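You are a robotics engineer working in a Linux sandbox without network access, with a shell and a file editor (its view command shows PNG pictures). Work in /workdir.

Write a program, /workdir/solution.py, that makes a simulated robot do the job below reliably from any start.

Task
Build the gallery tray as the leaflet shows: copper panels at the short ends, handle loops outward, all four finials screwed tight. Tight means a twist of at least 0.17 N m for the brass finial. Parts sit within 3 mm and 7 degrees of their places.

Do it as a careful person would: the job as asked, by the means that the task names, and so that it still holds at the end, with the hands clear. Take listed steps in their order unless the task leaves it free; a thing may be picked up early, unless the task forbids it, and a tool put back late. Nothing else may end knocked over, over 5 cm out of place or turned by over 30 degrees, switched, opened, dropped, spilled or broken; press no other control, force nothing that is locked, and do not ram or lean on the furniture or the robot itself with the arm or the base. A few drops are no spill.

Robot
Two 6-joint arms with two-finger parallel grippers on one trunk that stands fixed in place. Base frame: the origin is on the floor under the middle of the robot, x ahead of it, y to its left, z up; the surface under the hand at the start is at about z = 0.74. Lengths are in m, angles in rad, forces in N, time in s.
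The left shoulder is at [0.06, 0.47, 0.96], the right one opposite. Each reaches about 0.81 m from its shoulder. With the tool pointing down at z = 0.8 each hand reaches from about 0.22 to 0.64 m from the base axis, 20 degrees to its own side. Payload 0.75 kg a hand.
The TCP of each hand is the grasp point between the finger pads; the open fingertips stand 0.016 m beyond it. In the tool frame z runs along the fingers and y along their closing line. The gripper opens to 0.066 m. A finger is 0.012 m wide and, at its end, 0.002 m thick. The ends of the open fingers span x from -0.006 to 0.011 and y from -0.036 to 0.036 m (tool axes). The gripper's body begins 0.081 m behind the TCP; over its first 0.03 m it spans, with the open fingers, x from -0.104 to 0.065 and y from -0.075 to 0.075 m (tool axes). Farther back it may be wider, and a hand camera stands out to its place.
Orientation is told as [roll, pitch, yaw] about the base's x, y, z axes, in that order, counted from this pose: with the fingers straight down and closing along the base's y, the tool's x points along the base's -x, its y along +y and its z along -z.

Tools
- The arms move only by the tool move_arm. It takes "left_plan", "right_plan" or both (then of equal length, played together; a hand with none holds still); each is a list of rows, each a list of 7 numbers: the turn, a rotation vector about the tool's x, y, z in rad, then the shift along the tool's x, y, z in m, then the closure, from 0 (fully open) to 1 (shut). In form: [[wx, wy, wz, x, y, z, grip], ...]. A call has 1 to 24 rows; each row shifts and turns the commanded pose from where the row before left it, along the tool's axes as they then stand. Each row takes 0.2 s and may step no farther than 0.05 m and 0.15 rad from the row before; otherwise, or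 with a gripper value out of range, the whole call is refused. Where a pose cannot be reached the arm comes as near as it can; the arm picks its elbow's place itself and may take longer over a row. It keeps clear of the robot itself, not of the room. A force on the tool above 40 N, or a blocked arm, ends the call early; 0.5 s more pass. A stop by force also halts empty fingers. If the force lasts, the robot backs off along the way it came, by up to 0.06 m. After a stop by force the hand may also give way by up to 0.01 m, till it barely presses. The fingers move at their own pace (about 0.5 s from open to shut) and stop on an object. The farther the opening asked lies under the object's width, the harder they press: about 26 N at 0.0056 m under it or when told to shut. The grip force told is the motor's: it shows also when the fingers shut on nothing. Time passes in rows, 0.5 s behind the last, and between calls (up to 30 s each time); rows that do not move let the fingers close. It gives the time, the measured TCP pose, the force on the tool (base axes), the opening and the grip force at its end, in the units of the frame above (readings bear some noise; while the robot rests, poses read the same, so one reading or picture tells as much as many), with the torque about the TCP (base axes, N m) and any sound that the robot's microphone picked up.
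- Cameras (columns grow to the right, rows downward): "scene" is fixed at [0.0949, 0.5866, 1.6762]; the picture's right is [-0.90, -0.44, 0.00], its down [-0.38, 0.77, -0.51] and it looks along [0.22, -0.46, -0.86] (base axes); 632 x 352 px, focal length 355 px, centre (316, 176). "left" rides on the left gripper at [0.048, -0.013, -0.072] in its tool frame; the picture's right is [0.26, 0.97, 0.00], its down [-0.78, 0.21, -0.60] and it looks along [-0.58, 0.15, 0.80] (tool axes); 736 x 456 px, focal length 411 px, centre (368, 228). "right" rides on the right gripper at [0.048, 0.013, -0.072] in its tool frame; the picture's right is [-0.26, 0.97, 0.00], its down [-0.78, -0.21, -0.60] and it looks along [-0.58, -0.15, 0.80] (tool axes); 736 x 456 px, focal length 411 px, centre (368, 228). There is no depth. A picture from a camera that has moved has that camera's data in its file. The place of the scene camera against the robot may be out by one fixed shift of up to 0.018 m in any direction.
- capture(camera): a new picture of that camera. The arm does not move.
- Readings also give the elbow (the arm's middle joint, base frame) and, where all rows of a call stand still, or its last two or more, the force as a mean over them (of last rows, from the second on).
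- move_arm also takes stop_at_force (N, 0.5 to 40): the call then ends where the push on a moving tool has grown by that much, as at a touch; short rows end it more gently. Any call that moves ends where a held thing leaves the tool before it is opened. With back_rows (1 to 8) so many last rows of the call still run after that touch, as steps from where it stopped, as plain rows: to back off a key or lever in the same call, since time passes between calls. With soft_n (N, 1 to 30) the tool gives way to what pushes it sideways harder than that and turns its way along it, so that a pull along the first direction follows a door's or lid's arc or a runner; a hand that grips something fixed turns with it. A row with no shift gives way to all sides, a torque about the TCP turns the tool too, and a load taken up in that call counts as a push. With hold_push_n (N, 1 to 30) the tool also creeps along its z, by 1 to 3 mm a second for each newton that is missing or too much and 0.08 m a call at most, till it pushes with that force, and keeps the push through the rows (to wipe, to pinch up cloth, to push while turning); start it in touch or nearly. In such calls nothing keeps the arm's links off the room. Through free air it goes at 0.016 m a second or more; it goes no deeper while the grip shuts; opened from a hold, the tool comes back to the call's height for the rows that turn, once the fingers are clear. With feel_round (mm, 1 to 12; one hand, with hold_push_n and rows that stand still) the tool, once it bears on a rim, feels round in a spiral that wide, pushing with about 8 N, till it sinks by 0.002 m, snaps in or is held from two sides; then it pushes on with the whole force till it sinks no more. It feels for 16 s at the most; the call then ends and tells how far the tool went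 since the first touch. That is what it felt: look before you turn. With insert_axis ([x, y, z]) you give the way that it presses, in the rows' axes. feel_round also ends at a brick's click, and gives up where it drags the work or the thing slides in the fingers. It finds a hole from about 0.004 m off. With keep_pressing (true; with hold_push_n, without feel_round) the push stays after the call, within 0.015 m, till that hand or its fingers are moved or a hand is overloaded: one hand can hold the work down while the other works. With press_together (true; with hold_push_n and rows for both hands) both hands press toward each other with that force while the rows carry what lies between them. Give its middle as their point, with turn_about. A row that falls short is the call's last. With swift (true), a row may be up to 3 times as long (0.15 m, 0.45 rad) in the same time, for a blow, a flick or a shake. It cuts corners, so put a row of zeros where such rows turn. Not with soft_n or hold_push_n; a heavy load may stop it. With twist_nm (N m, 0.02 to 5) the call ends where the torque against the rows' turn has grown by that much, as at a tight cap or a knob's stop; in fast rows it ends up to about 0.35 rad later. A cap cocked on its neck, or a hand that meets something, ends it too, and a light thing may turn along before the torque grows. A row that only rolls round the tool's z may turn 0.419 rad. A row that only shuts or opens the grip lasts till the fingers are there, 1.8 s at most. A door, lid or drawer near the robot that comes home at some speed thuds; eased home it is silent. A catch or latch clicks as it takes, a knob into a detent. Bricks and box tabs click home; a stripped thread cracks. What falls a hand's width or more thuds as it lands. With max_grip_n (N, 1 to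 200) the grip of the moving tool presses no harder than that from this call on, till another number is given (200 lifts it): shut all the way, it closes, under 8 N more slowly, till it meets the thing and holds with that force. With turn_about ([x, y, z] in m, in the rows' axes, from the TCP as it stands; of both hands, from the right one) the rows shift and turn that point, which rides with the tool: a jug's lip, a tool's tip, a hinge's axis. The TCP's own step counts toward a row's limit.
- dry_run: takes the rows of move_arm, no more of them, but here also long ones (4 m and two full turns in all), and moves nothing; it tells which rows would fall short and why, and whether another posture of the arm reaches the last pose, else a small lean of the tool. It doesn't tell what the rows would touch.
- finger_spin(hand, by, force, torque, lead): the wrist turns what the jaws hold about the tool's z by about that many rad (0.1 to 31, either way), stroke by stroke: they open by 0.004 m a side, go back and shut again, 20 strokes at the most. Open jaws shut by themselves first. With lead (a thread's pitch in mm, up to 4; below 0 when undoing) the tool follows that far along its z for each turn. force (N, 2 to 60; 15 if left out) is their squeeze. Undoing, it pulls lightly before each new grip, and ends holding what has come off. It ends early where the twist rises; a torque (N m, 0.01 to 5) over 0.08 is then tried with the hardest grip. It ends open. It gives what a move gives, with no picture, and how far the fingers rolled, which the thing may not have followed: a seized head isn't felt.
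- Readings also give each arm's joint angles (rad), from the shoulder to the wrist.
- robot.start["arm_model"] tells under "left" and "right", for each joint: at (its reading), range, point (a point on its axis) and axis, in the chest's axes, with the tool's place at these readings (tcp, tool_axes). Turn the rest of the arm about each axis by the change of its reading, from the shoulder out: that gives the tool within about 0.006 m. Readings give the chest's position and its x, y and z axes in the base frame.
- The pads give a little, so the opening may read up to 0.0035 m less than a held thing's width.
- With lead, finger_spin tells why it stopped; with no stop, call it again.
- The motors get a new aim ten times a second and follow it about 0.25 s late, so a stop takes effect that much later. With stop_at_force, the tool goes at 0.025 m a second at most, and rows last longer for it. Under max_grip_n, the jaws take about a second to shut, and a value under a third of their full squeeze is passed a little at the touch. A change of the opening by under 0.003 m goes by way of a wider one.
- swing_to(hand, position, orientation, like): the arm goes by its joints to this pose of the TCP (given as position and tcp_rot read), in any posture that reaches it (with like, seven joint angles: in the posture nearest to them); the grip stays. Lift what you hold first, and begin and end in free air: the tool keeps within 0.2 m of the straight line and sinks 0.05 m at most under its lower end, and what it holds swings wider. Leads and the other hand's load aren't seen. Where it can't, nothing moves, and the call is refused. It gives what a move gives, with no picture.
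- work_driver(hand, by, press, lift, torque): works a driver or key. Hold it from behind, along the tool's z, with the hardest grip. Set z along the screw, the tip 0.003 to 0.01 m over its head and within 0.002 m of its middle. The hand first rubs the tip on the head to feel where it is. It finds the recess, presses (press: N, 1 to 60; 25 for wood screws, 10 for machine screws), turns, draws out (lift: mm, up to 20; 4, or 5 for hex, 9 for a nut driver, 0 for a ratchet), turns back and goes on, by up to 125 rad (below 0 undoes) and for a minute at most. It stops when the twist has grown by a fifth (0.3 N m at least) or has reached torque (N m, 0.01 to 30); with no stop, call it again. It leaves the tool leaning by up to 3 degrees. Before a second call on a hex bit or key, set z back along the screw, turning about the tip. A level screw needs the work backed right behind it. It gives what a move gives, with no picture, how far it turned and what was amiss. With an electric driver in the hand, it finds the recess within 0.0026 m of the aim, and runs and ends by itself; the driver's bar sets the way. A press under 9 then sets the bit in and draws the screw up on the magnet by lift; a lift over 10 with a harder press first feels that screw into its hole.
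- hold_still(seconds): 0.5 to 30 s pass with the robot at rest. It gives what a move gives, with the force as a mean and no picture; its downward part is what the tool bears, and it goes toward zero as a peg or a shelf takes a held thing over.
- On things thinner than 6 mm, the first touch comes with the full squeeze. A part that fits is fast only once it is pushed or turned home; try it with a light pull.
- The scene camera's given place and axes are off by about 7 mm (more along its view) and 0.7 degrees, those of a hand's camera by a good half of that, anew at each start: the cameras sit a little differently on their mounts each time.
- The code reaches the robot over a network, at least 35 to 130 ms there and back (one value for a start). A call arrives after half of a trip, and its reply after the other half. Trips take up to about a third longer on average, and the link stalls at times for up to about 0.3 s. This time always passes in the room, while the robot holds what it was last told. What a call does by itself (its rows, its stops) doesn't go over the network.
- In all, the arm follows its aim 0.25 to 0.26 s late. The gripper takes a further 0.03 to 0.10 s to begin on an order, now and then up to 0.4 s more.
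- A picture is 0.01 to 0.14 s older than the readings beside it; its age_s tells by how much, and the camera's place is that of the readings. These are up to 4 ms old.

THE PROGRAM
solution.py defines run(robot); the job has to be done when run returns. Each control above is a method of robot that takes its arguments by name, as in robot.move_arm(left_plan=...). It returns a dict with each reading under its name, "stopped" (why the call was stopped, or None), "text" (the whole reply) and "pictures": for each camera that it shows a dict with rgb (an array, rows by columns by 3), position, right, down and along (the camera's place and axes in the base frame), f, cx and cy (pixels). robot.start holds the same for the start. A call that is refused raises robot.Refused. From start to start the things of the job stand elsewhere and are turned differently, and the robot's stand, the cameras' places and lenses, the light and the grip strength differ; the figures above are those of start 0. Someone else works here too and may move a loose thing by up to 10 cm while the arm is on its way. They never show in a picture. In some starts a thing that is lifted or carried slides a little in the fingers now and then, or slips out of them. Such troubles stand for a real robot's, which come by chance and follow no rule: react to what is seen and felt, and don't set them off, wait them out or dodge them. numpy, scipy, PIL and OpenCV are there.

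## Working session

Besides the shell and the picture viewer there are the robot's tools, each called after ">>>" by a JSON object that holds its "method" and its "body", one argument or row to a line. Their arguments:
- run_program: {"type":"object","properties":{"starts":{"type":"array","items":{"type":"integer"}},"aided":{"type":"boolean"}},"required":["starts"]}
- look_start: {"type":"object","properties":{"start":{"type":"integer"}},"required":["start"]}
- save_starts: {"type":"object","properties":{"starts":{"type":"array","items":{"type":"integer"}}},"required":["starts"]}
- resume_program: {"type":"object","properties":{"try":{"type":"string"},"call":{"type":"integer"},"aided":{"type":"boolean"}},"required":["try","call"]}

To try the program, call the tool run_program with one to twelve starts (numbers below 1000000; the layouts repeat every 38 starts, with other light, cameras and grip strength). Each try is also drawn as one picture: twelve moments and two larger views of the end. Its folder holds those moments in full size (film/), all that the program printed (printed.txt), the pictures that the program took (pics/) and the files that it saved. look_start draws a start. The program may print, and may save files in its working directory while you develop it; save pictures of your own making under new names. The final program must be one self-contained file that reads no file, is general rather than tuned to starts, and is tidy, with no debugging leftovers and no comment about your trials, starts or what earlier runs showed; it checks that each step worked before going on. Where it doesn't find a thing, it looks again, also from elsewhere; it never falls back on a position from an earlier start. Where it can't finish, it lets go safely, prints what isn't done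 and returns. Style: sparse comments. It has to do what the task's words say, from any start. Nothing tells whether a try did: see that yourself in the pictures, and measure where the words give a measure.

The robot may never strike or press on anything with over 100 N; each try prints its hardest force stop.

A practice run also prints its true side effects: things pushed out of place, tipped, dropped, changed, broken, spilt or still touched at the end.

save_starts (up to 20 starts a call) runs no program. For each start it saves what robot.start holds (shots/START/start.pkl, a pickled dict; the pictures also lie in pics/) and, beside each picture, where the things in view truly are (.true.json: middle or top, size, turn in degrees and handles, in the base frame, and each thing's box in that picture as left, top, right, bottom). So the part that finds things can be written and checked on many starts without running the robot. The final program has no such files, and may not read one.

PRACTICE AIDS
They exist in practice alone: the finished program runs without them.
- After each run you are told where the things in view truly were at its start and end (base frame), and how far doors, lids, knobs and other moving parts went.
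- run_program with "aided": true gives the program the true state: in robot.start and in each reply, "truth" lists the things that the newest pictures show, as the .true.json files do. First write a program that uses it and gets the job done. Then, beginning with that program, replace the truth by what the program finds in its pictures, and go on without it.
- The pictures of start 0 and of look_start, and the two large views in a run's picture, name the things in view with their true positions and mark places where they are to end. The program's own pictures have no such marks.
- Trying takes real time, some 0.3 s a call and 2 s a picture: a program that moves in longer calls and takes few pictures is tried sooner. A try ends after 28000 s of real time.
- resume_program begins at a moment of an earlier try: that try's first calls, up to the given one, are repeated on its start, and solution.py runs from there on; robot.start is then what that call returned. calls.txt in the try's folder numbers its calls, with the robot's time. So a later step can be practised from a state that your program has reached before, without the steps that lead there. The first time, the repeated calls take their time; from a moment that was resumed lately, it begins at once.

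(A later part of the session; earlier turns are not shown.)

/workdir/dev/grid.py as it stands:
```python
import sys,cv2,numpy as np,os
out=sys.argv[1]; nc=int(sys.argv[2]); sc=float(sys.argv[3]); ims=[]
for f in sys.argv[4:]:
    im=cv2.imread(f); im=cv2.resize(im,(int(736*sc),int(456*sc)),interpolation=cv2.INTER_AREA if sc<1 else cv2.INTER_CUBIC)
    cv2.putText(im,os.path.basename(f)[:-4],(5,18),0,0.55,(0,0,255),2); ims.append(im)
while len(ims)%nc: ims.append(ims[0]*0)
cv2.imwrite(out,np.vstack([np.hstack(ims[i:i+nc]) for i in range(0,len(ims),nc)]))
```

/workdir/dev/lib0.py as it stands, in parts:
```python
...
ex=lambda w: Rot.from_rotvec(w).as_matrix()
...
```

>>> {"method": "run_program", "body": {
  "starts": [3,6,9,24],
  "aided": true
}}

```text
start 3: the program ran to its end; ended at 246 s after 240 calls; force stops 0; side effects: none; picture: runs/006_start3/film.png
truly, at the start (base frame, m): oblong tray middle [0.362, 0.023, 0.777], turned -96.0 degrees; grooved post middle [0.389, 0.212, 0.76], turned 123.0 degrees; grooved post middle [0.455, 0.236, 0.76], turned -144.0 degrees; grooved post middle [0.334, 0.344, 0.76], turned -171.0 degrees; grooved post middle [0.462, 0.558, 0.76], turned -79.0 degrees; grooved post middle [0.335, 0.46, 0.76], turned 116.0 degrees; brass panel middle [0.491, 0.467, 0.772], turned -16.0 degrees; brass panel middle [0.472, 0.398, 0.772], turned -16.0 degrees; brass panel middle [0.462, 0.363, 0.772], turned -16.0 degrees; brass panel middle [0.443, 0.294, 0.772], turned -16.0 degrees; copper panel middle [0.481, 0.432, 0.772], turned -16.0 degrees; copper panel middle [0.452, 0.328, 0.772], turned -16.0 degrees; wooden rail middle [0.207, 0.053, 0.744], turned -89.0 degrees; wooden rail middle [0.509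, -0.078, 0.744], turned 94.0 degrees; loop handle middle [0.257, -0.184, 0.752], turned -87.0 degrees; loop handle middle [0.348, -0.347, 0.752], turned 172.0 degrees
truly, at the end (base frame, m): oblong tray middle [0.362, 0.023, 0.777], turned -96.0 degrees; grooved post middle [0.389, 0.212, 0.76], turned 123.0 degrees; grooved post middle [0.455, 0.236, 0.76], turned -144.0 degrees; grooved post middle [0.334, 0.344, 0.76], turned -171.0 degrees; grooved post middle [0.462, 0.558, 0.76], turned -79.0 degrees; grooved post middle [0.335, 0.46, 0.76], turned 116.0 degrees; brass panel middle [0.491, 0.467, 0.772], turned -16.0 degrees; brass panel middle [0.472, 0.398, 0.772], turned -16.0 degrees; brass panel middle [0.462, 0.363, 0.772], turned -16.0 degrees; brass panel middle [0.443, 0.294, 0.772], turned -16.0 degrees; copper panel middle [0.481, 0.432, 0.772], turned -16.0 degrees; copper panel middle [0.452, 0.328, 0.772], turned -16.0 degrees; wooden rail middle [0.207, 0.053, 0.744], turned -89.0 degrees; wooden rail middle [0.509, -0.078, 0.744], turned 94.0 degrees; loop handle middle [0.257, -0.184, 0.752], turned -87.0 degrees; loop handle middle [0.348, -0.347, 0.752], turned 172.0 degrees
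214.4
step right p [ 0.3263 -0.0819  0.8681] err [  0.3  -4.9 -11.9] dq mrad [  7.9 -21.7  -5.8  -3.9  -0.6   8.6] [1.5, 2.3, -0.4] 0.066 216.0
step right p [ 0.3218 -0.0829  0.8649] err [ -0.2  -5.9 -15.1] dq mrad [  8.2 -28.5  -5.9  -3.8  -2.9   8.8] [1.3, 3.3, -0.9] 0.066 217.6
step right p [ 0.3206 -0.0813  0.8655] err [ -1.4  -8.3 -14.5] dq mrad [  9.1 -18.3 -20.8  -4.7   3.8  10.4] [-0.2, -1.6, -1.4] 0.066 219.1
step right p [ 0.3212 -0.0755  0.8712] err [-0.8 -6.5 -8.8] dq mrad [  8.2  -6.8 -19.7  -5.4   5.4   9.5] [-1.9, -2.5, -0.6] 0.066 220.7
step right p [ 0.3204 -0.071   0.8725] err [-1.6 -6.  -7.5] dq mrad [  6.6  -1.8 -23.6  -6.7   9.2   8.6] [-1.3, -3.1, 0.6] 0.066 222.3
step right p [ 0.3204 -0.0661  0.8724] err [-1.6 -5.1 -7.6] dq mrad [  5.4  -4.  -20.   -6.7   8.    7.3] [-2.3, -3.1, 0.1] 0.066 223.8
step right p [ 0.3199 -0.0671  0.8713] err [-2.1 -2.1 -8.7] dq mrad [  0.7 -14.3  -6.5  -5.4   1.9   2. ] [1.0, 1.0, 0.9] 0.066 225.4
step right p [ 0.3183 -0.0715  0.8671] err [ -3.7  -2.5 -12.9] dq mrad [ -1.2 -24.3  -4.6  -6.5  -2.7   2.7] [2.1, 2.8, 0.0] 0.066 227.2
step right p [ 0.3182 -0.0761  0.863 ] err [ -3.8  -3.1 -17. ] dq mrad [ -1.8 -32.6  -5.5  -3.3   0.1   0.7] [2.3, 4.1, -1.3] 0.066 228.7
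step right p [ 0.3189 -0.0802  0.8635] err [ -3.1  -3.2 -16.5] dq mrad [ -0.3 -32.5  -4.4  -3.6  -0.4   4.3] [1.6, 3.3, -0.4] 0.066 230.3
step right p [ 0.3192 -0.0809  0.8662] err [ -2.8  -3.9 -17.8] dq mrad [  1.3 -31.6 -10.8  -4.2   7.1   4.4] [2.5, 1.4, -1.3] 0.066 231.8
step right p [ 0.3182 -0.082   0.8684] err [ -3.8  -5.  -19.6] dq mrad [  1.1 -32.4 -15.8  -5.    7.6   4.6] [0.3, 0.9, -1.1] 0.066 233.4
step right p [ 0.3181 -0.0819  0.8721] err [ -3.9  -4.9 -19.9] dq mrad [  0.2 -30.9 -19.4  -3.3  12.2   2.9] [1.6, 1.5, -2.1] 0.066 235.0
step right p [ 0.3177 -0.0825  0.876 ] err [ -4.3  -5.5 -20. ] dq mrad [  0.4 -32.  -17.6  -3.7   5.2   3.2] [0.0, -0.1, -2.0] 0.066 236.5
step right p [ 0.3186 -0.0815  0.8763] err [ -3.4  -4.5 -15.7] dq mrad [  1.4 -27.1 -10.5  -5.4  -1.2   4.8] [1.3, -0.1, 0.2] 0.066 238.1
step right p [ 0.3191 -0.0805  0.8766] err [ -2.9  -3.5 -11.4] dq mrad [  0.1 -20.7  -5.6  -2.5  -5.5   2. ] [0.8, 0.2, -1.0] 0.066 239.7
step right p [ 0.3197 -0.0798  0.875 ] err [-2.3 -2.8 -9. ] dq mrad [  0.8 -15.   -6.7  -4.   -1.1   2.4] [0.0, 1.4, 1.0] 0.066 241.2
step right p [ 0.3202 -0.0792  0.8747] err [-1.8 -2.2 -5.3] dq mrad [ 0.8 -8.6 -4.2 -3.5 -3.8  3. ] [0.2, 1.3, -0.2] 0.066 242.8
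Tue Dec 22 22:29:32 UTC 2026

start 6: the program ran to its end; ended at 245 s after 240 calls; force stops 0; side effects: none; picture: runs/006_start6/film.png
truly, at the start (base frame, m): oblong tray middle [0.373, 0.003, 0.777], turned -90.0 degrees; grooved post middle [0.235, 0.47, 0.76], turned -168.0 degrees; grooved post middle [0.326, 0.474, 0.76], turned 47.0 degrees; grooved post middle [0.532, 0.29, 0.76], turned -63.0 degrees; grooved post middle [0.51, 0.188, 0.76], turned 120.0 degrees; grooved post middle [0.431, 0.515, 0.76], turned 87.0 degrees; grooved post middle [0.266, 0.202, 0.76], turned -128.0 degrees; brass panel middle [0.43, 0.42, 0.772], turned 2.0 degrees; brass panel middle [0.432, 0.348, 0.772], turned 2.0 degrees; brass panel middle [0.433, 0.312, 0.772], turned 2.0 degrees; brass panel middle [0.435, 0.24, 0.772], turned 2.0 degrees; copper panel middle [0.431, 0.384, 0.772], turned 2.0 degrees; copper panel middle [0.434, 0.276, 0.772], turned 2.0 degrees; wooden rail middle [0.21, 0.08, 0.744], turned -94.0 degrees; wooden rail middle [0.524, 0.02, 0.744], turned -76.0 degrees; loop handle middle [0.26, -0.247, 0.752], turned -148.0 degrees
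truly, at the end (base frame, m): oblong tray middle [0.373, 0.003, 0.777], turned -90.0 degrees; grooved post middle [0.235, 0.47, 0.76], turned -168.0 degrees; grooved post middle [0.326, 0.474, 0.76], turned 47.0 degrees; grooved post middle [0.532, 0.29, 0.76], turned -63.0 degrees; grooved post middle [0.51, 0.188, 0.76], turned 120.0 degrees; grooved post middle [0.431, 0.515, 0.76], turned 87.0 degrees; grooved post middle [0.266, 0.202, 0.76], turned -128.0 degrees; brass panel middle [0.43, 0.42, 0.772], turned 2.0 degrees; brass panel middle [0.432, 0.348, 0.772], turned 2.0 degrees; brass panel middle [0.433, 0.312, 0.772], turned 2.0 degrees; brass panel middle [0.435, 0.24, 0.772], turned 2.0 degrees; copper panel middle [0.431, 0.384, 0.772], turned 2.0 degrees; copper panel middle [0.434, 0.276, 0.772], turned 2.0 degrees; wooden rail middle [0.21, 0.08, 0.744], turned -94.0 degrees; wooden rail middle [0.524, 0.02, 0.744], turned -76.0 degrees; loop handle middle [0.26, -0.247, 0.752], turned -148.0 degrees
6 212.6
step right p [ 0.336  -0.1012  0.8669] err [ -1.   -4.2 -13.1] dq mrad [  2.4 -27.6  -0.9   3.9  -6.4   1.2] [1.5, 2.1, -0.7] 0.066 214.2
step right p [ 0.3321 -0.1001  0.8649] err [ -0.9  -3.1 -15.1] dq mrad [  1.7 -34.9   3.8   2.2  -6.3   1.5] [2.3, 3.2, -0.6] 0.066 215.8
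step right p [ 0.3303 -0.0985  0.8655] err [ -2.7  -5.5 -14.5] dq mrad [  1.8 -24.4 -11.3   1.6  -0.6  -0. ] [1.2, -0.3, -0.9] 0.066 217.5
step right p [ 0.3315 -0.0942  0.8701] err [-1.5 -5.2 -9.9] dq mrad [  3.  -14.5 -11.    2.8  -1.2   0.3] [-1.3, -2.1, -0.9] 0.066 219.1
step right p [ 0.3307 -0.0889  0.8735] err [-2.3 -3.9 -6.5] dq mrad [  0.6  -6.  -13.    0.9   1.2   0.8] [-2.8, -2.5, 0.5] 0.066 220.7
step right p [ 0.3305 -0.0851  0.8733] err [-2.5 -4.1 -6.7] dq mrad [  0.4  -5.3 -14.8   1.    2.4  -1.4] [-1.0, -2.2, 0.0] 0.066 222.3
step right p [ 0.3303 -0.0853  0.873 ] err [-2.7 -0.3 -7. ] dq mrad [ -5.5 -15.7   1.7   3.4  -5.1  -8.6] [0.7, 1.6, -0.2] 0.066 224.0
step right p [ 0.3305 -0.0902  0.8695] err [ -2.5  -1.2 -10.5] dq mrad [ -3.4 -24.7   4.1   1.8  -8.4  -5.6] [1.5, 1.8, -0.6] 0.066 225.6
step right p [ 0.3291 -0.0946  0.8645] err [ -3.9  -1.6 -15.5] dq mrad [ -5.7 -34.2   1.6   2.7  -5.5  -8.2] [1.9, 2.6, 0.5] 0.066 227.2
step right p [ 0.33   -0.099   0.8649] err [ -3.   -2.  -15.1] dq mrad [ -3.7 -34.3   2.9   2.9  -6.7  -6.3] [2.2, 2.6, -1.2] 0.066 229.0
step right p [ 0.3296 -0.0994  0.8676] err [ -3.4  -2.4 -16.4] dq mrad [ -3.6 -33.2  -4.    2.1   1.   -5.6] [1.2, 2.6, -1.4] 0.066 230.6
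step right p [ 0.329  -0.1009  0.87  ] err [ -4.   -3.9 -18. ] dq mrad [ -3.3 -33.3  -9.6   3.7   1.9  -6. ] [0.7, 1.0, -2.1] 0.066 232.2
step right p [ 0.3288 -0.1012  0.8735] err [ -4.2  -4.2 -18.5] dq mrad [ -2.5 -33.4 -11.3   1.8   2.1  -4.2] [0.5, 0.7, -1.3] 0.066 233.9
step right p [ 0.3291 -0.1014  0.8776] err [ -3.9  -4.4 -18.4] dq mrad [ -2.  -33.9  -9.9   2.4  -0.7  -4. ] [0.2, 0.1, -2.4] 0.066 235.5
step right p [ 0.3303 -0.0998  0.8787] err [ -2.7  -2.8 -13.3] dq mrad [ -2.4 -26.6  -3.4   3.6  -3.7  -5.3] [2.4, 2.4, -0.4] 0.066 237.1
step right p [ 0.331  -0.0993  0.878 ] err [ -2.   -2.3 -10. ] dq mrad [ -1.8 -20.4  -1.9   3.5  -4.2  -4.8] [1.1, 1.4, -0.4] 0.066 238.8
step right p [ 0.331  -0.0991  0.8768] err [-2.  -2.1 -7.2] dq mrad [ -2.  -14.6  -1.2   3.4  -6.5  -5. ] [2.6, 1.5, 0.3] 0.066 240.4
step right p [ 0.3316 -0.0985  0.8757] err [-1.4 -1.5 -4.3] dq mrad [-1.7 -8.8 -0.4  3.3 -5.8 -4.8] [0.1, 0.0, 1.2] 0.066 242.0
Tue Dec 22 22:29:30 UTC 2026

start 9: the program ran to its end; ended at 240 s after 240 calls; force stops 0; side effects: none; picture: runs/006_start9/film.png
truly, at the start (base frame, m): oblong tray middle [0.364, 0.019, 0.777], turned -94.0 degrees; grooved post middle [0.55, 0.119, 0.76], turned 158.0 degrees; grooved post middle [0.425, 0.225, 0.76], turned -50.0 degrees; grooved post middle [0.295, 0.203, 0.76], turned -1.0 degrees; grooved post middle [0.308, 0.541, 0.76], turned 103.0 degrees; grooved post middle [0.545, 0.262, 0.76], turned 71.0 degrees; grooved post middle [0.306, 0.312, 0.76], turned 88.0 degrees; brass panel middle [0.405, 0.467, 0.772], turned 9.0 degrees; brass panel middle [0.417, 0.396, 0.772], turned 9.0 degrees; brass panel middle [0.422, 0.361, 0.772], turned 9.0 degrees; brass panel middle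 [0.434, 0.29, 0.772], turned 9.0 degrees; copper panel middle [0.411, 0.432, 0.772], turned 9.0 degrees; copper panel middle [0.428, 0.325, 0.772], turned 9.0 degrees; wooden rail middle [0.208, 0.026, 0.744], turned -92.0 degrees; wooden rail middle [0.489, 0.029, 0.744], turned -89.0 degrees; loop handle middle [0.29, -0.191, 0.752], turned -99.0 degrees
truly, at the end (base frame, m): oblong tray middle [0.364, 0.019, 0.777], turned -94.0 degrees; grooved post middle [0.55, 0.119, 0.76], turned 158.0 degrees; grooved post middle [0.425, 0.225, 0.76], turned -50.0 degrees; grooved post middle [0.295, 0.203, 0.76], turned -1.0 degrees; grooved post middle [0.308, 0.541, 0.76], turned 103.0 degrees; grooved post middle [0.545, 0.262, 0.76], turned 71.0 degrees; grooved post middle [0.306, 0.312, 0.76], turned 88.0 degrees; brass panel middle [0.405, 0.467, 0.772], turned 9.0 degrees; brass panel middle [0.417, 0.396, 0.772], turned 9.0 degrees; brass panel middle [0.422, 0.361, 0.772], turned 9.0 degrees; brass panel middle [0.434, 0.29, 0.772], turned 9.0 degrees; copper panel middle [0.411, 0.432, 0.772], turned 9.0 degrees; copper panel middle [0.428, 0.325, 0.772], turned 9.0 degrees; wooden rail middle [0.208, 0.026, 0.744], turned -92.0 degrees; wooden rail middle [0.489, 0.029, 0.744], turned -89.0 degrees; loop handle middle [0.29, -0.191, 0.752], turned -99.0 degrees
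tep right p [ 0.3269 -0.084   0.8656] err [ -1.1  -3.  -14.4] dq mrad [  2.3 -30.5  -0.   -1.5  -2.2  -3.1] [2.1, 3.6, -1.4] 0.066 209.5
step right p [ 0.3232 -0.0846  0.8629] err [ -0.8  -3.6 -17.1] dq mrad [  4.1 -36.3  -0.4  -2.9  -0.5  -0.5] [3.2, 2.8, -0.6] 0.066 211.1
step right p [ 0.3209 -0.0829  0.8647] err [ -3.1  -5.9 -15.3] dq mrad [  2.8 -23.8 -14.6  -3.2   1.3  -0.7] [-0.1, -0.3, -1.3] 0.066 212.7
step right p [ 0.3214 -0.0777  0.8694] err [ -2.6  -4.7 -10.6] dq mrad [  0.6 -13.3 -15.2   1.1   3.7   0.9] [-0.3, -1.9, -0.7] 0.066 214.3
step right p [ 0.3215 -0.0736  0.873 ] err [-2.5 -4.6 -7. ] dq mrad [  1.   -4.3 -17.4  -0.1   3.9   4.8] [-1.8, -2.7, -0.7] 0.066 215.9
step right p [ 0.322  -0.0691  0.8728] err [-2.  -4.1 -7.2] dq mrad [  0.8  -6.4 -14.5   1.1   3.3   2. ] [-2.4, -3.2, -0.6] 0.066 217.5
step right p [ 0.3208 -0.0708  0.8704] err [-3.2 -1.8 -9.6] dq mrad [ -3.7 -16.9  -5.3   0.7  -0.6  -2.4] [1.2, 0.7, 0.0] 0.066 219.1
step right p [ 0.3199 -0.0749  0.8656] err [ -4.1  -1.9 -14.4] dq mrad [ -6.1 -26.8  -6.    3.    2.2  -3.7] [2.5, 2.8, -1.0] 0.066 220.7
step right p [ 0.3208 -0.0791  0.864 ] err [ -3.2  -2.1 -16. ] dq mrad [ -3.9 -33.4  -0.7   2.3  -1.7  -1.2] [2.4, 3.3, -0.5] 0.066 222.3
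step right p [ 0.3216 -0.0827  0.8647] err [ -2.4  -1.7 -15.3] dq mrad [ -3.7 -33.4   1.4   4.2  -1.4  -1.9] [2.1, 2.7, -0.2] 0.066 223.9
step right p [ 0.3208 -0.0834  0.8687] err [ -3.2  -2.4 -15.3] dq mrad [ -4.3 -30.   -4.5   4.2   1.   -2.4] [0.6, 1.8, -2.0] 0.066 225.4
step right p [ 0.321  -0.0846  0.8707] err [ -3.   -3.6 -17.3] dq mrad [ -1.9 -31.8  -8.6   2.6   3.5   0.8] [1.6, 2.1, -1.7] 0.066 227.1
step right p [ 0.32   -0.0856  0.8724] err [ -4.   -4.6 -19.6] dq mrad [ -2.7 -34.1 -13.1   3.3   4.2  -0.2] [0.6, -0.4, -2.4] 0.066 228.7
step right p [ 0.32   -0.086   0.8759] err [ -4.   -5.  -20.1] dq mrad [ -1.6 -32.2 -18.    1.5   8.9   1.9] [0.3, -0.2, -0.8] 0.066 230.2
step right p [ 0.3206 -0.0852  0.8765] err [ -3.4  -4.2 -15.5] dq mrad [ -2.  -27.2  -9.7   3.   -1.    0.5] [0.7, 0.4, -0.3] 0.066 231.8
step right p [ 0.3216 -0.0838  0.8769] err [ -2.4  -2.8 -11.1] dq mrad [ -1.8 -21.   -4.1   2.6  -3.4   0.7] [0.7, 0.5, 0.4] 0.066 233.4
step right p [ 0.3224 -0.0824  0.8769] err [-1.6 -1.4 -7.1] dq mrad [ -1.9 -15.1   0.1   2.2  -4.5   0.6] [0.5, -0.4, 1.6] 0.066 235.0
step right p [ 0.3237 -0.0809  0.8767] err [-0.3  0.1 -3.3] dq mrad [-1.5 -9.1  3.5  2.3 -2.5  0.8] [1.1, -0.2, 1.7] 0.066 236.6
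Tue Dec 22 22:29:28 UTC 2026

start 24: the program ran to its end; ended at 228 s after 240 calls; force stops 0; side effects: none; picture: runs/006_start24/film.png
truly, at the start (base frame, m): oblong tray middle [0.371, -0.022, 0.777], turned -93.0 degrees; grooved post middle [0.578, 0.043, 0.76], turned -16.0 degrees; grooved post middle [0.3, 0.276, 0.76], turned -108.0 degrees; grooved post middle [0.594, 0.413, 0.76], turned 23.0 degrees; grooved post middle [0.269, 0.203, 0.76], turned 124.0 degrees; grooved post middle [0.564, 0.185, 0.76], turned 90.0 degrees; grooved post middle [0.25, 0.449, 0.76], turned 179.0 degrees; brass panel middle [0.395, 0.378, 0.772], turned -1.0 degrees; brass panel middle [0.393, 0.306, 0.772], turned -1.0 degrees; brass panel middle [0.393, 0.27, 0.772], turned -1.0 degrees; brass panel middle [0.391, 0.198, 0.772], turned -1.0 degrees; copper panel middle [0.394, 0.342, 0.772], turned -1.0 degrees; copper panel middle [0.392, 0.234, 0.772], turned -1.0 degrees; wooden rail middle [0.229, -0.061, 0.744], turned -83.0 degrees; wooden rail middle [0.509, -0.018, 0.744], turned -94.0 degrees; loop handle middle [0.277, -0.262, 0.752], turned 85.0 degrees
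truly, at the end (base frame, m): oblong tray middle [0.371, -0.022, 0.777], turned -93.0 degrees; grooved post middle [0.578, 0.043, 0.76], turned -16.0 degrees; grooved post middle [0.3, 0.276, 0.76], turned -108.0 degrees; grooved post middle [0.594, 0.413, 0.76], turned 23.0 degrees; grooved post middle [0.269, 0.203, 0.76], turned 124.0 degrees; grooved post middle [0.564, 0.185, 0.76], turned 90.0 degrees; grooved post middle [0.25, 0.449, 0.76], turned 179.0 degrees; brass panel middle [0.395, 0.378, 0.772], turned -1.0 degrees; brass panel middle [0.393, 0.306, 0.772], turned -1.0 degrees; brass panel middle [0.393, 0.27, 0.772], turned -1.0 degrees; brass panel middle [0.391, 0.198, 0.772], turned -1.0 degrees; copper panel middle [0.394, 0.342, 0.772], turned -1.0 degrees; copper panel middle [0.392, 0.234, 0.772], turned -1.0 degrees; wooden rail middle [0.229, -0.061, 0.744], turned -83.0 degrees; wooden rail middle [0.509, -0.018, 0.744], turned -94.0 degrees; loop handle middle [0.277, -0.262, 0.752], turned 85.0 degrees
 p [ 0.3337 -0.1247  0.8681] err [ -1.3  -2.7 -11.9] dq mrad [  0.9 -28.3   2.5   2.   -6.8   1.6] [2.4, 2.1, -0.9] 0.0661 201.7
step right p [ 0.3296 -0.1253  0.8663] err [ -1.4  -3.3 -13.7] dq mrad [  1.6 -33.3   3.8   1.8  -9.4   1.5] [2.9, 2.4, -0.7] 0.0661 203.1
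step right p [ 0.328  -0.1241  0.8665] err [ -3.   -6.1 -13.5] dq mrad [  2.6 -22.5 -12.9   1.7  -1.3   2.7] [-0.4, -0.4, -1.7] 0.0661 204.5
step right p [ 0.3277 -0.1194  0.8697] err [ -3.3  -5.4 -10.3] dq mrad [  1.9 -13.3 -15.9  -0.8   1.3   4.3] [-1.2, -1.7, -0.4] 0.0661 205.9
step right p [ 0.3279 -0.1152  0.8734] err [-3.1 -5.2 -6.6] dq mrad [  1.2  -3.7 -17.7   1.    1.5   2.4] [-0.7, -2.9, 0.4] 0.0661 207.3
step right p [ 0.3279 -0.1104  0.8741] err [-3.1 -4.4 -5.9] dq mrad [  0.3  -3.3 -15.7   0.3   1.    1.9] [-2.0, -2.5, 0.2] 0.0661 208.7
step right p [ 0.3283 -0.1115  0.8738] err [-2.7 -1.5 -6.2] dq mrad [ -3.3 -12.3  -2.2   1.6  -5.3  -4.6] [0.5, 1.8, 0.3] 0.0661 210.1
step right p [ 0.3283 -0.1157  0.8701] err [-2.7 -1.7 -9.9] dq mrad [ -2.6 -23.1   1.9   0.5  -8.4  -2.1] [2.2, 2.2, 0.6] 0.0661 211.5
step right p [ 0.3277 -0.1196  0.867 ] err [ -3.3  -1.6 -13. ] dq mrad [ -3.7 -30.3   1.9   0.3  -6.5  -3. ] [1.9, 2.4, -0.6] 0.0661 212.9
step right p [ 0.3284 -0.1241  0.8656] err [ -2.6  -2.1 -14.4] dq mrad [ -2.8 -34.8   3.6   3.1  -7.2  -3.6] [2.3, 2.6, -1.7] 0.0661 214.3
step right p [ 0.3281 -0.1246  0.8695] err [ -2.9  -2.6 -14.5] dq mrad [ -2.5 -30.6  -3.7   2.6   0.1  -2.8] [0.8, 1.4, -0.9] 0.0661 215.7
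step right p [ 0.3272 -0.126   0.8715] err [ -3.8  -4.  -16.5] dq mrad [ -1.9 -31.7  -9.5   2.1   1.4  -1.9] [0.9, 2.0, -2.2] 0.0661 217.2
step right p [ 0.3263 -0.1268  0.874 ] err [ -4.7  -4.8 -18. ] dq mrad [ -2.6 -32.4 -13.7   2.6   2.4  -3.6] [0.2, 0.1, -2.4] 0.0661 218.6
step right p [ 0.3264 -0.1267  0.8774] err [ -4.6  -4.7 -18.6] dq mrad [ -1.8 -34.1 -13.1   0.7   1.9  -1.9] [0.6, 0.4, -1.7] 0.0661 220.0
step right p [ 0.3272 -0.126   0.8776] err [ -3.8  -4.  -14.4] dq mrad [ -1.5 -28.1  -7.2   1.1  -4.7  -1. ] [0.8, 1.5, -1.1] 0.0661 221.4
step right p [ 0.3287 -0.1241  0.8779] err [ -2.3  -2.1 -10.1] dq mrad [ -2.2 -22.6  -0.3   3.   -6.1  -3. ] [1.3, 1.5, -0.1] 0.0661 222.8
step right p [ 0.3292 -0.1235  0.877 ] err [-1.8 -1.5 -7. ] dq mrad [ -2.  -16.2   0.8   2.7  -6.3  -2.8] [1.3, 1.0, 1.1] 0.0661 224.2
step right p [ 0.3297 -0.123   0.8761] err [-1.3 -1.  -3.9] dq mrad [-1.7 -9.4  1.3  2.3 -6.3 -2.5] [1.0, 0.7, 1.0] 0.0661 225.6
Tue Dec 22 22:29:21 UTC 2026
```

```bash
cd /workdir; ls runs runs/*start3; for f in runs/*/printed.txt; do grep UTC $f; done; head -30 runs/*start3/printed.txt | cut -c1-400; grep step runs/*start3/printed.txt | head -24
```

```text
runs:
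002_start1
004_start0
005_start0
006_start24
006_start3
006_start6
006_start9

runs/006_start3:
calls.txt
film
film.png
log.pkl
pics
printed.txt
solution.py
/workdir/runs/006_start24 2 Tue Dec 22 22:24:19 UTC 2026
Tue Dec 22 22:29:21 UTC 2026
/workdir/runs/006_start3 2 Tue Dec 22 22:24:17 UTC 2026
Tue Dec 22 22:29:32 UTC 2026
/workdir/runs/006_start6 2 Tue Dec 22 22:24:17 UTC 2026
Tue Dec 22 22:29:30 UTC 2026
/workdir/runs/006_start9 2 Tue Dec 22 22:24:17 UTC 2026
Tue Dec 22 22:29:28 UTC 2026
/workdir/runs/006_start3 2 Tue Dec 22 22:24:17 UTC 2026

 left p [0.3295 0.4198 0.9454] err [-0.5 -0.2 -4.6] dq mrad [  1.8 -19.1   2.3  -1.1  -4.8   2.2] [2.0, -1.1, 0.7] 0.066 1.4
 right p [ 0.3292 -0.4191  0.945 ] err [-0.8  0.9 -5. ] dq mrad [ -2.4 -18.8   0.5  -2.1  -2.8  -1.5] [2.6, 0.7, -0.4] 0.066 3.6
every row is in reach
{'stopped': None, 'text': 'left hand would fall short: row 1 (row 1: the arm is stretched; short by 0.297 m and 0.0 rad; no clear posture reaches the last pose from here)', 'left hand would fall short': 'row 1 (row 1: the arm is stretched; short by 0.297 m and 0.0 rad; no clear posture reaches the last pose from here)', 'truth': [{'name': 'oblong tray', 'centre': [0.362, 0.023, 0.777], 'size': [0.
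 left p [0.3601 0.0348 0.9333] err [-4.3  1.8 -4.4] dq mrad [ 5.3 -2.6 -7.9 -3.4 -9.2  0.6] [-2.2, 2.5, 0.8] 0.066 6.9
  still left p [0.3604 0.0348 0.9334] err [-4.   1.8 -4.3] dq mrad [  4.1  -3.8  -5.7  -1.2 -11.2  -0.3] [-1.8, 1.1, 0.5] 0.066 8.0
 left p [0.3013 0.0222 0.9589] err [ -0.7   1.8 -16. ] dq mrad [ -1.9 -27.5  -5.3   3.4  -4.1   0.4] [2.4, -4.7, 0.6] 0.066 9.8
  still left p [0.3012 0.0223 0.9589] err [ -0.8   1.9 -16. ] dq mrad [ -1.8 -27.   -6.    3.3  -3.9   0.4] [2.2, -4.3, 0.1] 0.066 10.9
 left p [0.3798 0.0452 0.8678] err [-2.6  4.7 -8.2] dq mrad [ -0.9  -3.1 -21.6  -2.5   6.6  -4.5] [-4.0, 3.5, -0.2] 0.066 13.1
  still left p [0.3799 0.045  0.8678] err [-2.5  4.5 -8.2] dq mrad [ -0.8  -3.9 -20.2  -2.6   6.   -4.3] [-2.2, 2.5, -0.1] 0.066 14.2
 left p [0.3182 0.0394 0.8727] err [-0.6  4.3 -7.6] dq mrad [ -4.2  -4.1 -20.2   2.1   8.9   1.5] [-3.0, 4.1, -0.2] 0.066 17.8
  still left p [0.3183 0.0392 0.8728] err [-0.5  4.1 -7.5] dq mrad [ -4.1  -4.9 -18.3   2.1   7.9   1.6] [-1.9, 3.4, -0.3] 0.066 18.9
 left p [0.2948 0.0521 0.9043] err [  0.8   1.1 -17.7] dq mrad [ -2.9 -40.2   5.8   0.8  -0.9   2.7] [2.3, -3.8, -1.4] 0.066 20.5
  still left p [0.2948 0.0522 0.9044] err [  0.8   1.2 -17.6] dq mrad [ -3.  -39.7   5.4   0.8  -0.9   2.6] [1.8, -4.8, 0.0] 0.066 21.6
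 left p [ 0.2377 -0.0247  0.901 ] err [ 0.9  1.6 -4.1] dq mrad [-5.2 -6.4 -0.7  8.7 -1.7 -6.5] [0.4, 0.4, -0.2] 0.066 24.6
  still left p [ 0.2377 -0.0246  0.9007] err [ 0.9  1.7 -4.4] dq mrad [-5.2 -6.3 -1.9  8.6 -0.7 -6.1] [0.3, 0.8, 1.6] 0.066 25.7
 left p [0.3124 0.0355 0.8638] err [-1.2  4.5 -6.3] dq mrad [ -1.9  -3.7 -16.7  -1.2   2.5   0.1] [-2.1, 3.2, 0.0] 0.066 28.5
  still left p [0.3125 0.0353 0.8638] err [-1.1  4.3 -6.3] dq mrad [ -1.4  -3.2 -17.4  -2.2   4.4   0.9] [-0.8, 3.4, 0.5] 0.066 29.6
 left p [0.2998 0.1133 0.9137] err [ -0.4   1.4 -12.8] dq mrad [ -3.1 -30.    1.2   6.1  -1.5   2.6] [2.3, -3.5, -0.2] 0.066 32.5
  still left p [0.2997 0.1134 0.9137] err [ -0.5   1.5 -12.8] dq mrad [ -3.  -29.6   0.6   6.1  -1.3   2.7] [2.6, -3.3, -0.8] 0.066 33.7
 left p [0.3451 0.0827 0.9318] err [-2.1  3.3 -7.5] dq mrad [  1.7  -2.9 -22.1  -5.9   7.5  -3.7] [-3.3, 3.7, 0.6] 0.066 35.6
  still left p [0.3452 0.0825 0.9319] err [-2.   3.1 -7.4] dq mrad [  1.8  -3.7 -20.3  -5.9   6.5  -3.6] [-3.5, 3.4, -0.6] 0.066 36.7
 left p [0.325  0.117  0.8705] err [ -0.9   1.6 -10.9] dq mrad [ -0.3 -30.6  11.    1.  -16.    9.9] [1.2, -2.9, -1.3] 0.066 38.7
  still left p [0.3249 0.1171 0.8705] err [ -1.    1.7 -10.9] dq mrad [ -0.3 -30.2  10.4   1.  -15.8  10. ] [1.7, -1.5, -1.8] 0.066 39.9
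 left p [0.41   0.2613 0.867 ] err [-1.3  4.6 -3.1] dq mrad [ -6.5  -4.9  -2.4 -12.2  -6.    3.2] [-1.9, 0.3, 0.1] 0.066 42.0
  still left p [0.41   0.2611 0.867 ] err [-1.3  4.4 -3.1] dq mrad [ -6.8  -5.3  -2.4 -10.2  -6.3   1.5] [-0.9, 0.1, -0.1] 0.066 43.2
 left p [0.3133 0.149  0.9103] err [ -3.1   0.7 -11.5] dq mrad [  3.6 -24.9  -4.2   3.2   0.1   1.1] [2.5, -3.7, -0.2] 0.066 45.5
  still left p [0.3132 0.1492 0.9103] err [ -3.2   0.9 -11.5] dq mrad [  3.5 -24.3  -5.2   3.2   0.4   1. ] [2.3, -2.7, -0.4] 0.066 46.7
step left p [0.3225 0.1271 0.8662] err [ -3.5   4.1 -13.8] dq mrad [ -0.  -26.3  -8.7   1.4  -0.5  -3.8] [-0.1, 0.0, -1.6] 0.066 86.3
step left p [0.3266 0.127  0.8688] err [ -3.4   4.  -11.2] dq mrad [  0.1 -19.4  -9.9   0.8  -0.8  -4.3] [-0.4, 2.4, -1.0] 0.066 87.8
step left p [0.3305 0.1267 0.8722] err [-3.5  3.7 -7.8] dq mrad [  0.2 -10.9 -10.7   1.7  -2.5  -4.5] [-1.5, 1.5, -0.8] 0.066 89.4
step left p [0.3339 0.1271 0.8742] err [-4.1  4.1 -5.8] dq mrad [  1.1  -3.8 -14.8   0.4  -2.   -2.8] [-1.7, 1.8, 0.3] 0.066 91.0
step left p [0.3342 0.1268 0.8743] err [ 0.2  3.8 -5.7] dq mrad [ -6.2 -12.1  -0.9   0.9  -7.8 -10.3] [1.2, -1.1, 0.6] 0.066 92.6
step left p [0.3301 0.1264 0.8718] err [ 0.1  3.4 -8.2] dq mrad [ -5.4 -18.5  -0.    0.9  -5.3  -7.6] [1.5, -2.1, -0.3] 0.066 94.2
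step left p [0.3252 0.1275 0.8681] err [ -0.8   4.5 -11.9] dq mrad [ -6.2 -24.9  -3.7   3.1  -3.2  -9.8] [2.3, -2.4, 0.1] 0.066 95.8
step left p [0.321  0.1267 0.867 ] err [ -1.    3.7 -13. ] dq mrad [ -4.1 -30.3   0.7   1.8  -5.9  -7. ] [2.9, -2.5, -0.9] 0.066 97.4
step left p [0.3197 0.1286 0.8669] err [ -2.3   1.6 -13.1] dq mrad [  1.1 -32.    2.6   2.   -4.1  -1.9] [2.1, -2.6, -0.7] 0.066 98.9
step left p [0.3196 0.1331 0.8687] err [ -2.4   2.1 -11.3] dq mrad [  0.9 -28.9   4.3   1.  -10.8  -3.4] [2.4, -2.2, -1.7] 0.066 100.5
step left p [0.3214 0.1377 0.868 ] err [ -0.6   2.7 -12. ] dq mrad [ -3.4 -32.1   6.3   1.   -9.8  -7.7] [1.6, -2.5, -0.4] 0.066 102.1
step left p [0.3206 0.1407 0.8684] err [ -1.4   1.7 -11.6] dq mrad [ -0.3 -32.3   7.9   0.5 -11.1  -4.3] [2.2, -2.1, 0.6] 0.066 103.7
step left p [0.3203 0.1405 0.8686] err [ -1.7   5.5 -11.4] dq mrad [ -5.5 -23.   -5.9   1.   -6.7  -8. ] [-0.1, -0.2, -0.7] 0.066 105.3
step left p [0.3201 0.1369 0.8707] err [-1.9  5.9 -9.3] dq mrad [ -5.8 -12.9 -14.    1.6   0.8  -8.5] [-1.6, 1.6, -0.8] 0.066 107.0
step left p [0.3196 0.1329 0.8735] err [-2.4  5.9 -6.5] dq mrad [ -5.6  -4.7 -16.4   3.7  -0.3 -10.4] [-2.5, 2.1, 0.8] 0.066 108.5
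step left p [0.3197 0.1293 0.873 ] err [-2.3  6.3 -7. ] dq mrad [ -6.3  -4.6 -18.3   3.9   1.5 -11.2] [-2.0, 1.8, -0.5] 0.066 110.1
step left p [0.3188 0.1288 0.8747] err [-3.2  5.8 -9.3] dq mrad [ -3.5 -10.4 -17.5   3.    1.6  -8.1] [-1.9, 2.6, -0.8] 0.066 111.6
step left p [0.318  0.1295 0.8754] err [ -4.    6.5 -12.6] dq mrad [ -2.9 -16.4 -20.2   2.6   3.   -6.4] [0.2, 0.8, -1.7] 0.066 113.2
step left p [0.3186 0.1283 0.8788] err [ -3.4   5.3 -13.2] dq mrad [ -2.9 -22.1 -13.2   4.   -0.9  -7. ] [0.0, 1.3, -0.3] 0.066 114.8
step left p [0.3183 0.1288 0.8796] err [ -3.7   5.8 -16.4] dq mrad [ -2.8 -27.8 -15.9   3.4   2.5  -7.7] [-0.1, -0.2, -0.8] 0.066 116.4
step left p [0.3191 0.128  0.8801] err [ -2.9   5.  -11.9] dq mrad [ -3.4 -21.6  -9.    4.   -5.6  -8.4] [0.7, -1.2, -0.6] 0.066 118.0
step left p [0.3208 0.1258 0.8805] err [-1.2  2.8 -7.5] dq mrad [ -2.9 -15.8  -2.2   2.7  -5.2  -5.9] [1.3, -1.7, -0.4] 0.066 119.5
step left p [0.3212 0.1251 0.8799] err [-0.8  2.1 -4.1] dq mrad [-2.7 -8.9 -0.6  3.  -6.4 -5.8] [1.8, -0.9, 0.3] 0.066 121.1
step left p [0.3213 0.125  0.8784] err [-0.7  2.  -1.6] dq mrad [-2.5 -3.  -0.7  2.2 -7.8 -6. ] [0.3, 0.0, 1.4] 0.066 122.7
```

```bash
cd /workdir; cat > dev/rect.py <<'E'
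import cv2,numpy as np
from scipy.optimize import least_squares
from lib0 import *
im=cv2.imread('runs/005_start0/pics/014_right.png')
uv=np.array([(241,148),(380,94),(459,311),(363,340)],float)
K=np.array([[410.9,0,367.5],[0,410.9,227.5],[0,0,1]])
def pts(a,b=0.0425): return np.array([(-a,-b,0),(-a,b,0),(a,b,0),(a,-b,0)])
ok,r,t=cv2.solvePnP(pts(.1),uv,K,None,flags=cv2.SOLVEPNP_IPPE)
f=lambda x:(cv2.projectPoints(pts(x[6]),x[:3],x[3:6],K,None)[0][:,0]-uv).ravel()
s=least_squares(f,[*r.ravel(),*t.ravel(),.1]);print(s.x,s.fun)
R=ex(s.x[:3]);print(-R.T@s.x[3:6]);H=K@np.c_[R[:,0],R[:,1],s.x[3:6]]@np.array([[1/5000,0,-.16],[0,-1/5000,.1],[0,0,1]])
o=cv2.warpPerspective(im,H,(1600,1000),flags=cv2.INTER_CUBIC|cv2.WARP_INVERSE_MAP)
cv2.imwrite('tmp/a.png',o)
E
PYTHONPATH=dev python3 dev/rect.py; cd runs/006_start3/pics;  python3 /workdir/dev/grid.py /workdir/tmp/b.png 4 0.6 $(ls *left.png | sed -n 2,17p)
```

```text
Traceback (most recent call last):
  File "/workdir/dev/rect.py", line 1, in <module>
    import cv2,numpy as np
ModuleNotFoundError: No module named 'cv2'
```

View /workdir/tmp/a.png

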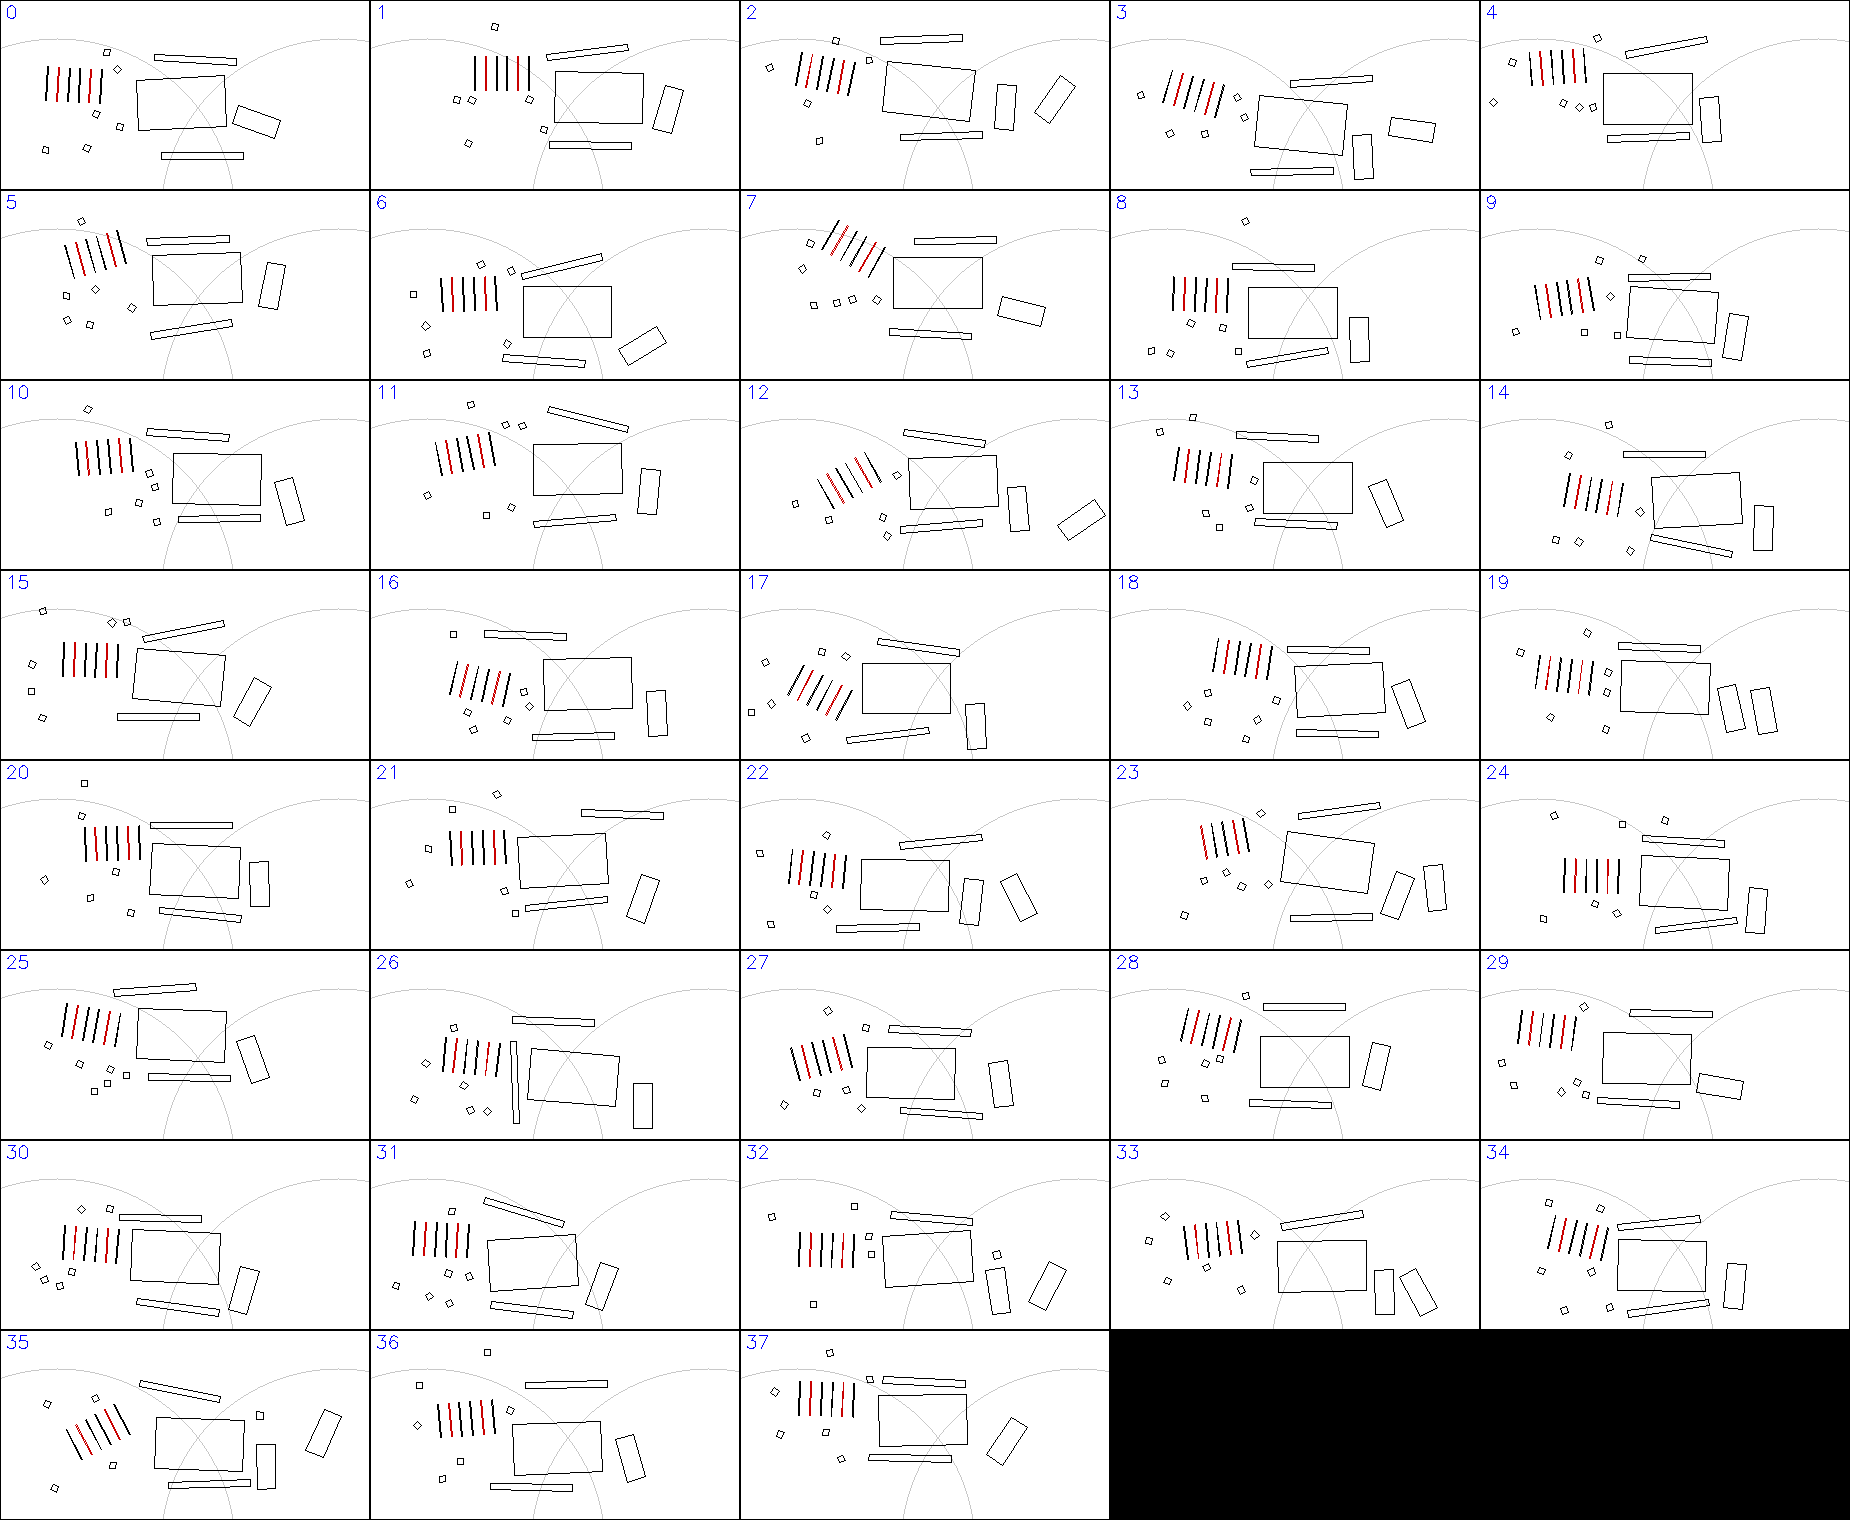

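View /workdir/tmp/b.png

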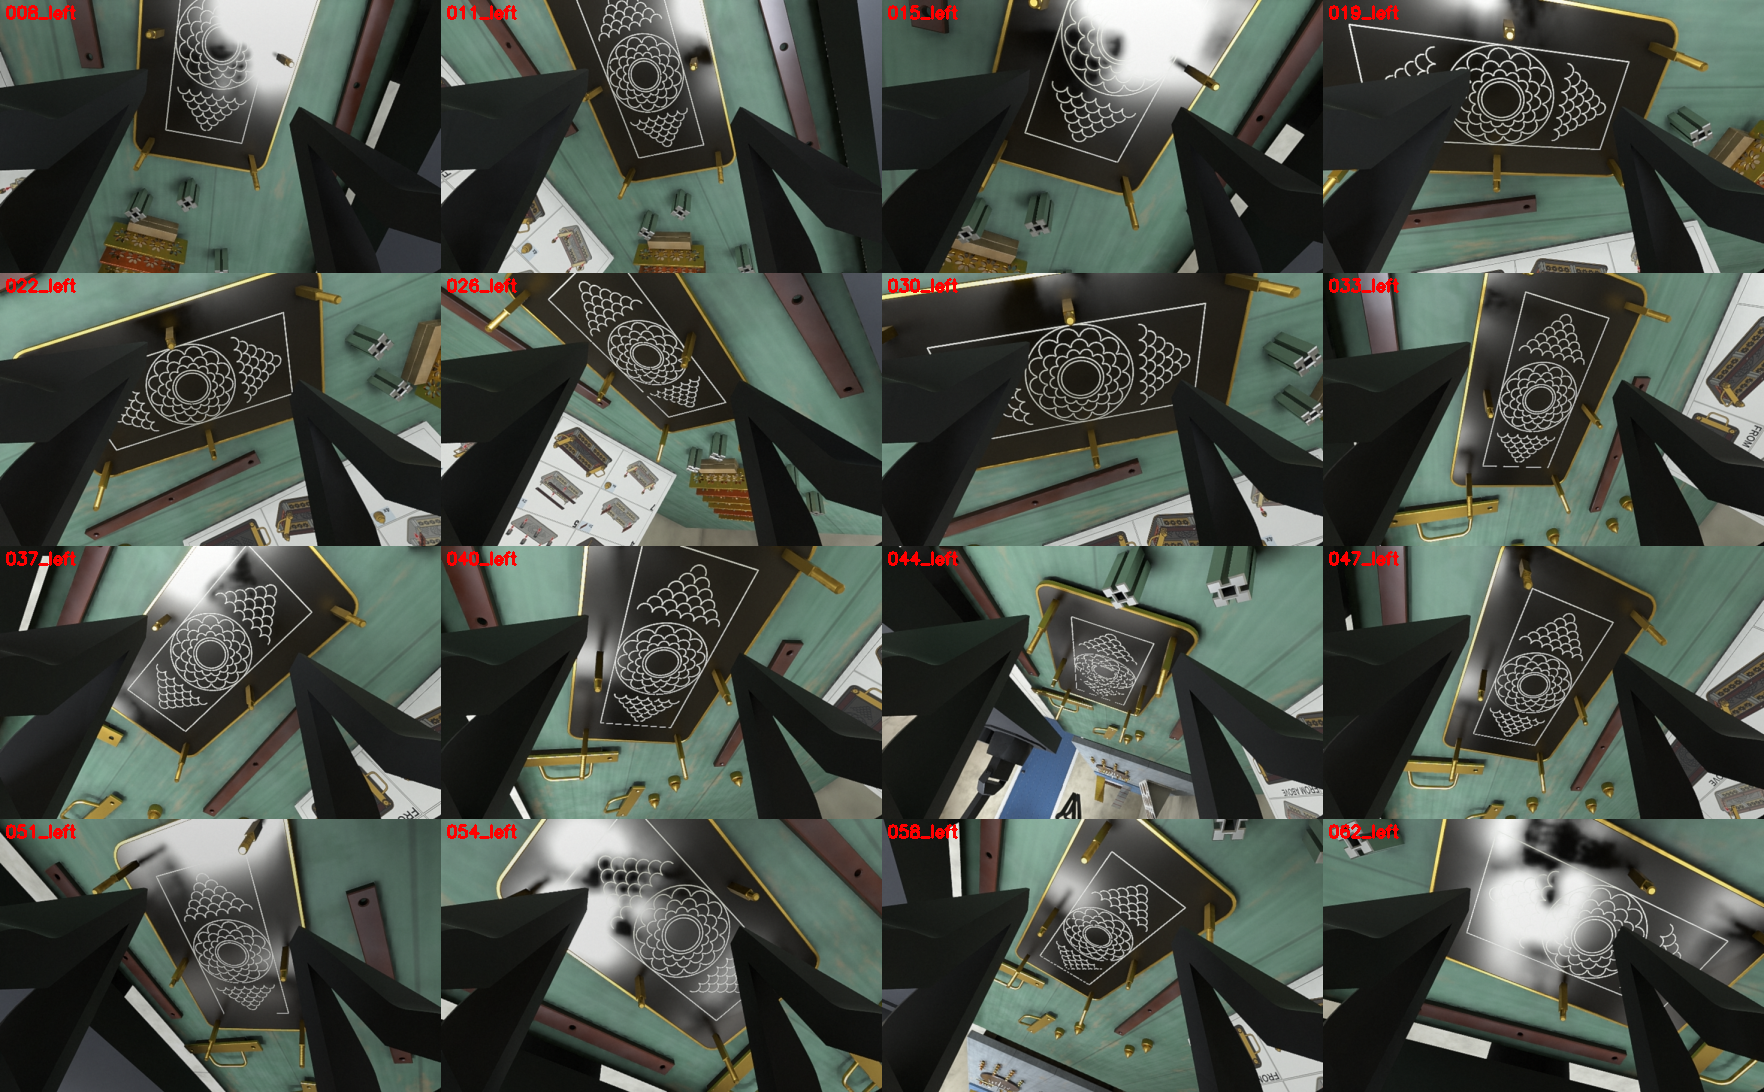

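```bash
cd /workdir; rm -f tmp/a.png; python3 dev/rect.py
```

```text
[-2.13650209e+00 -1.44130696e+00 -5.81259153e-01  1.40743694e-03
  1.19126961e-02  2.87735024e-01  9.80615842e-02] [ 0.17386401  0.4722     -0.03269695 -0.48940674 -0.12305738  0.38938345
 -0.0798756  -0.3341908 ]
[-0.18044395  0.04911894  0.21900376]
```

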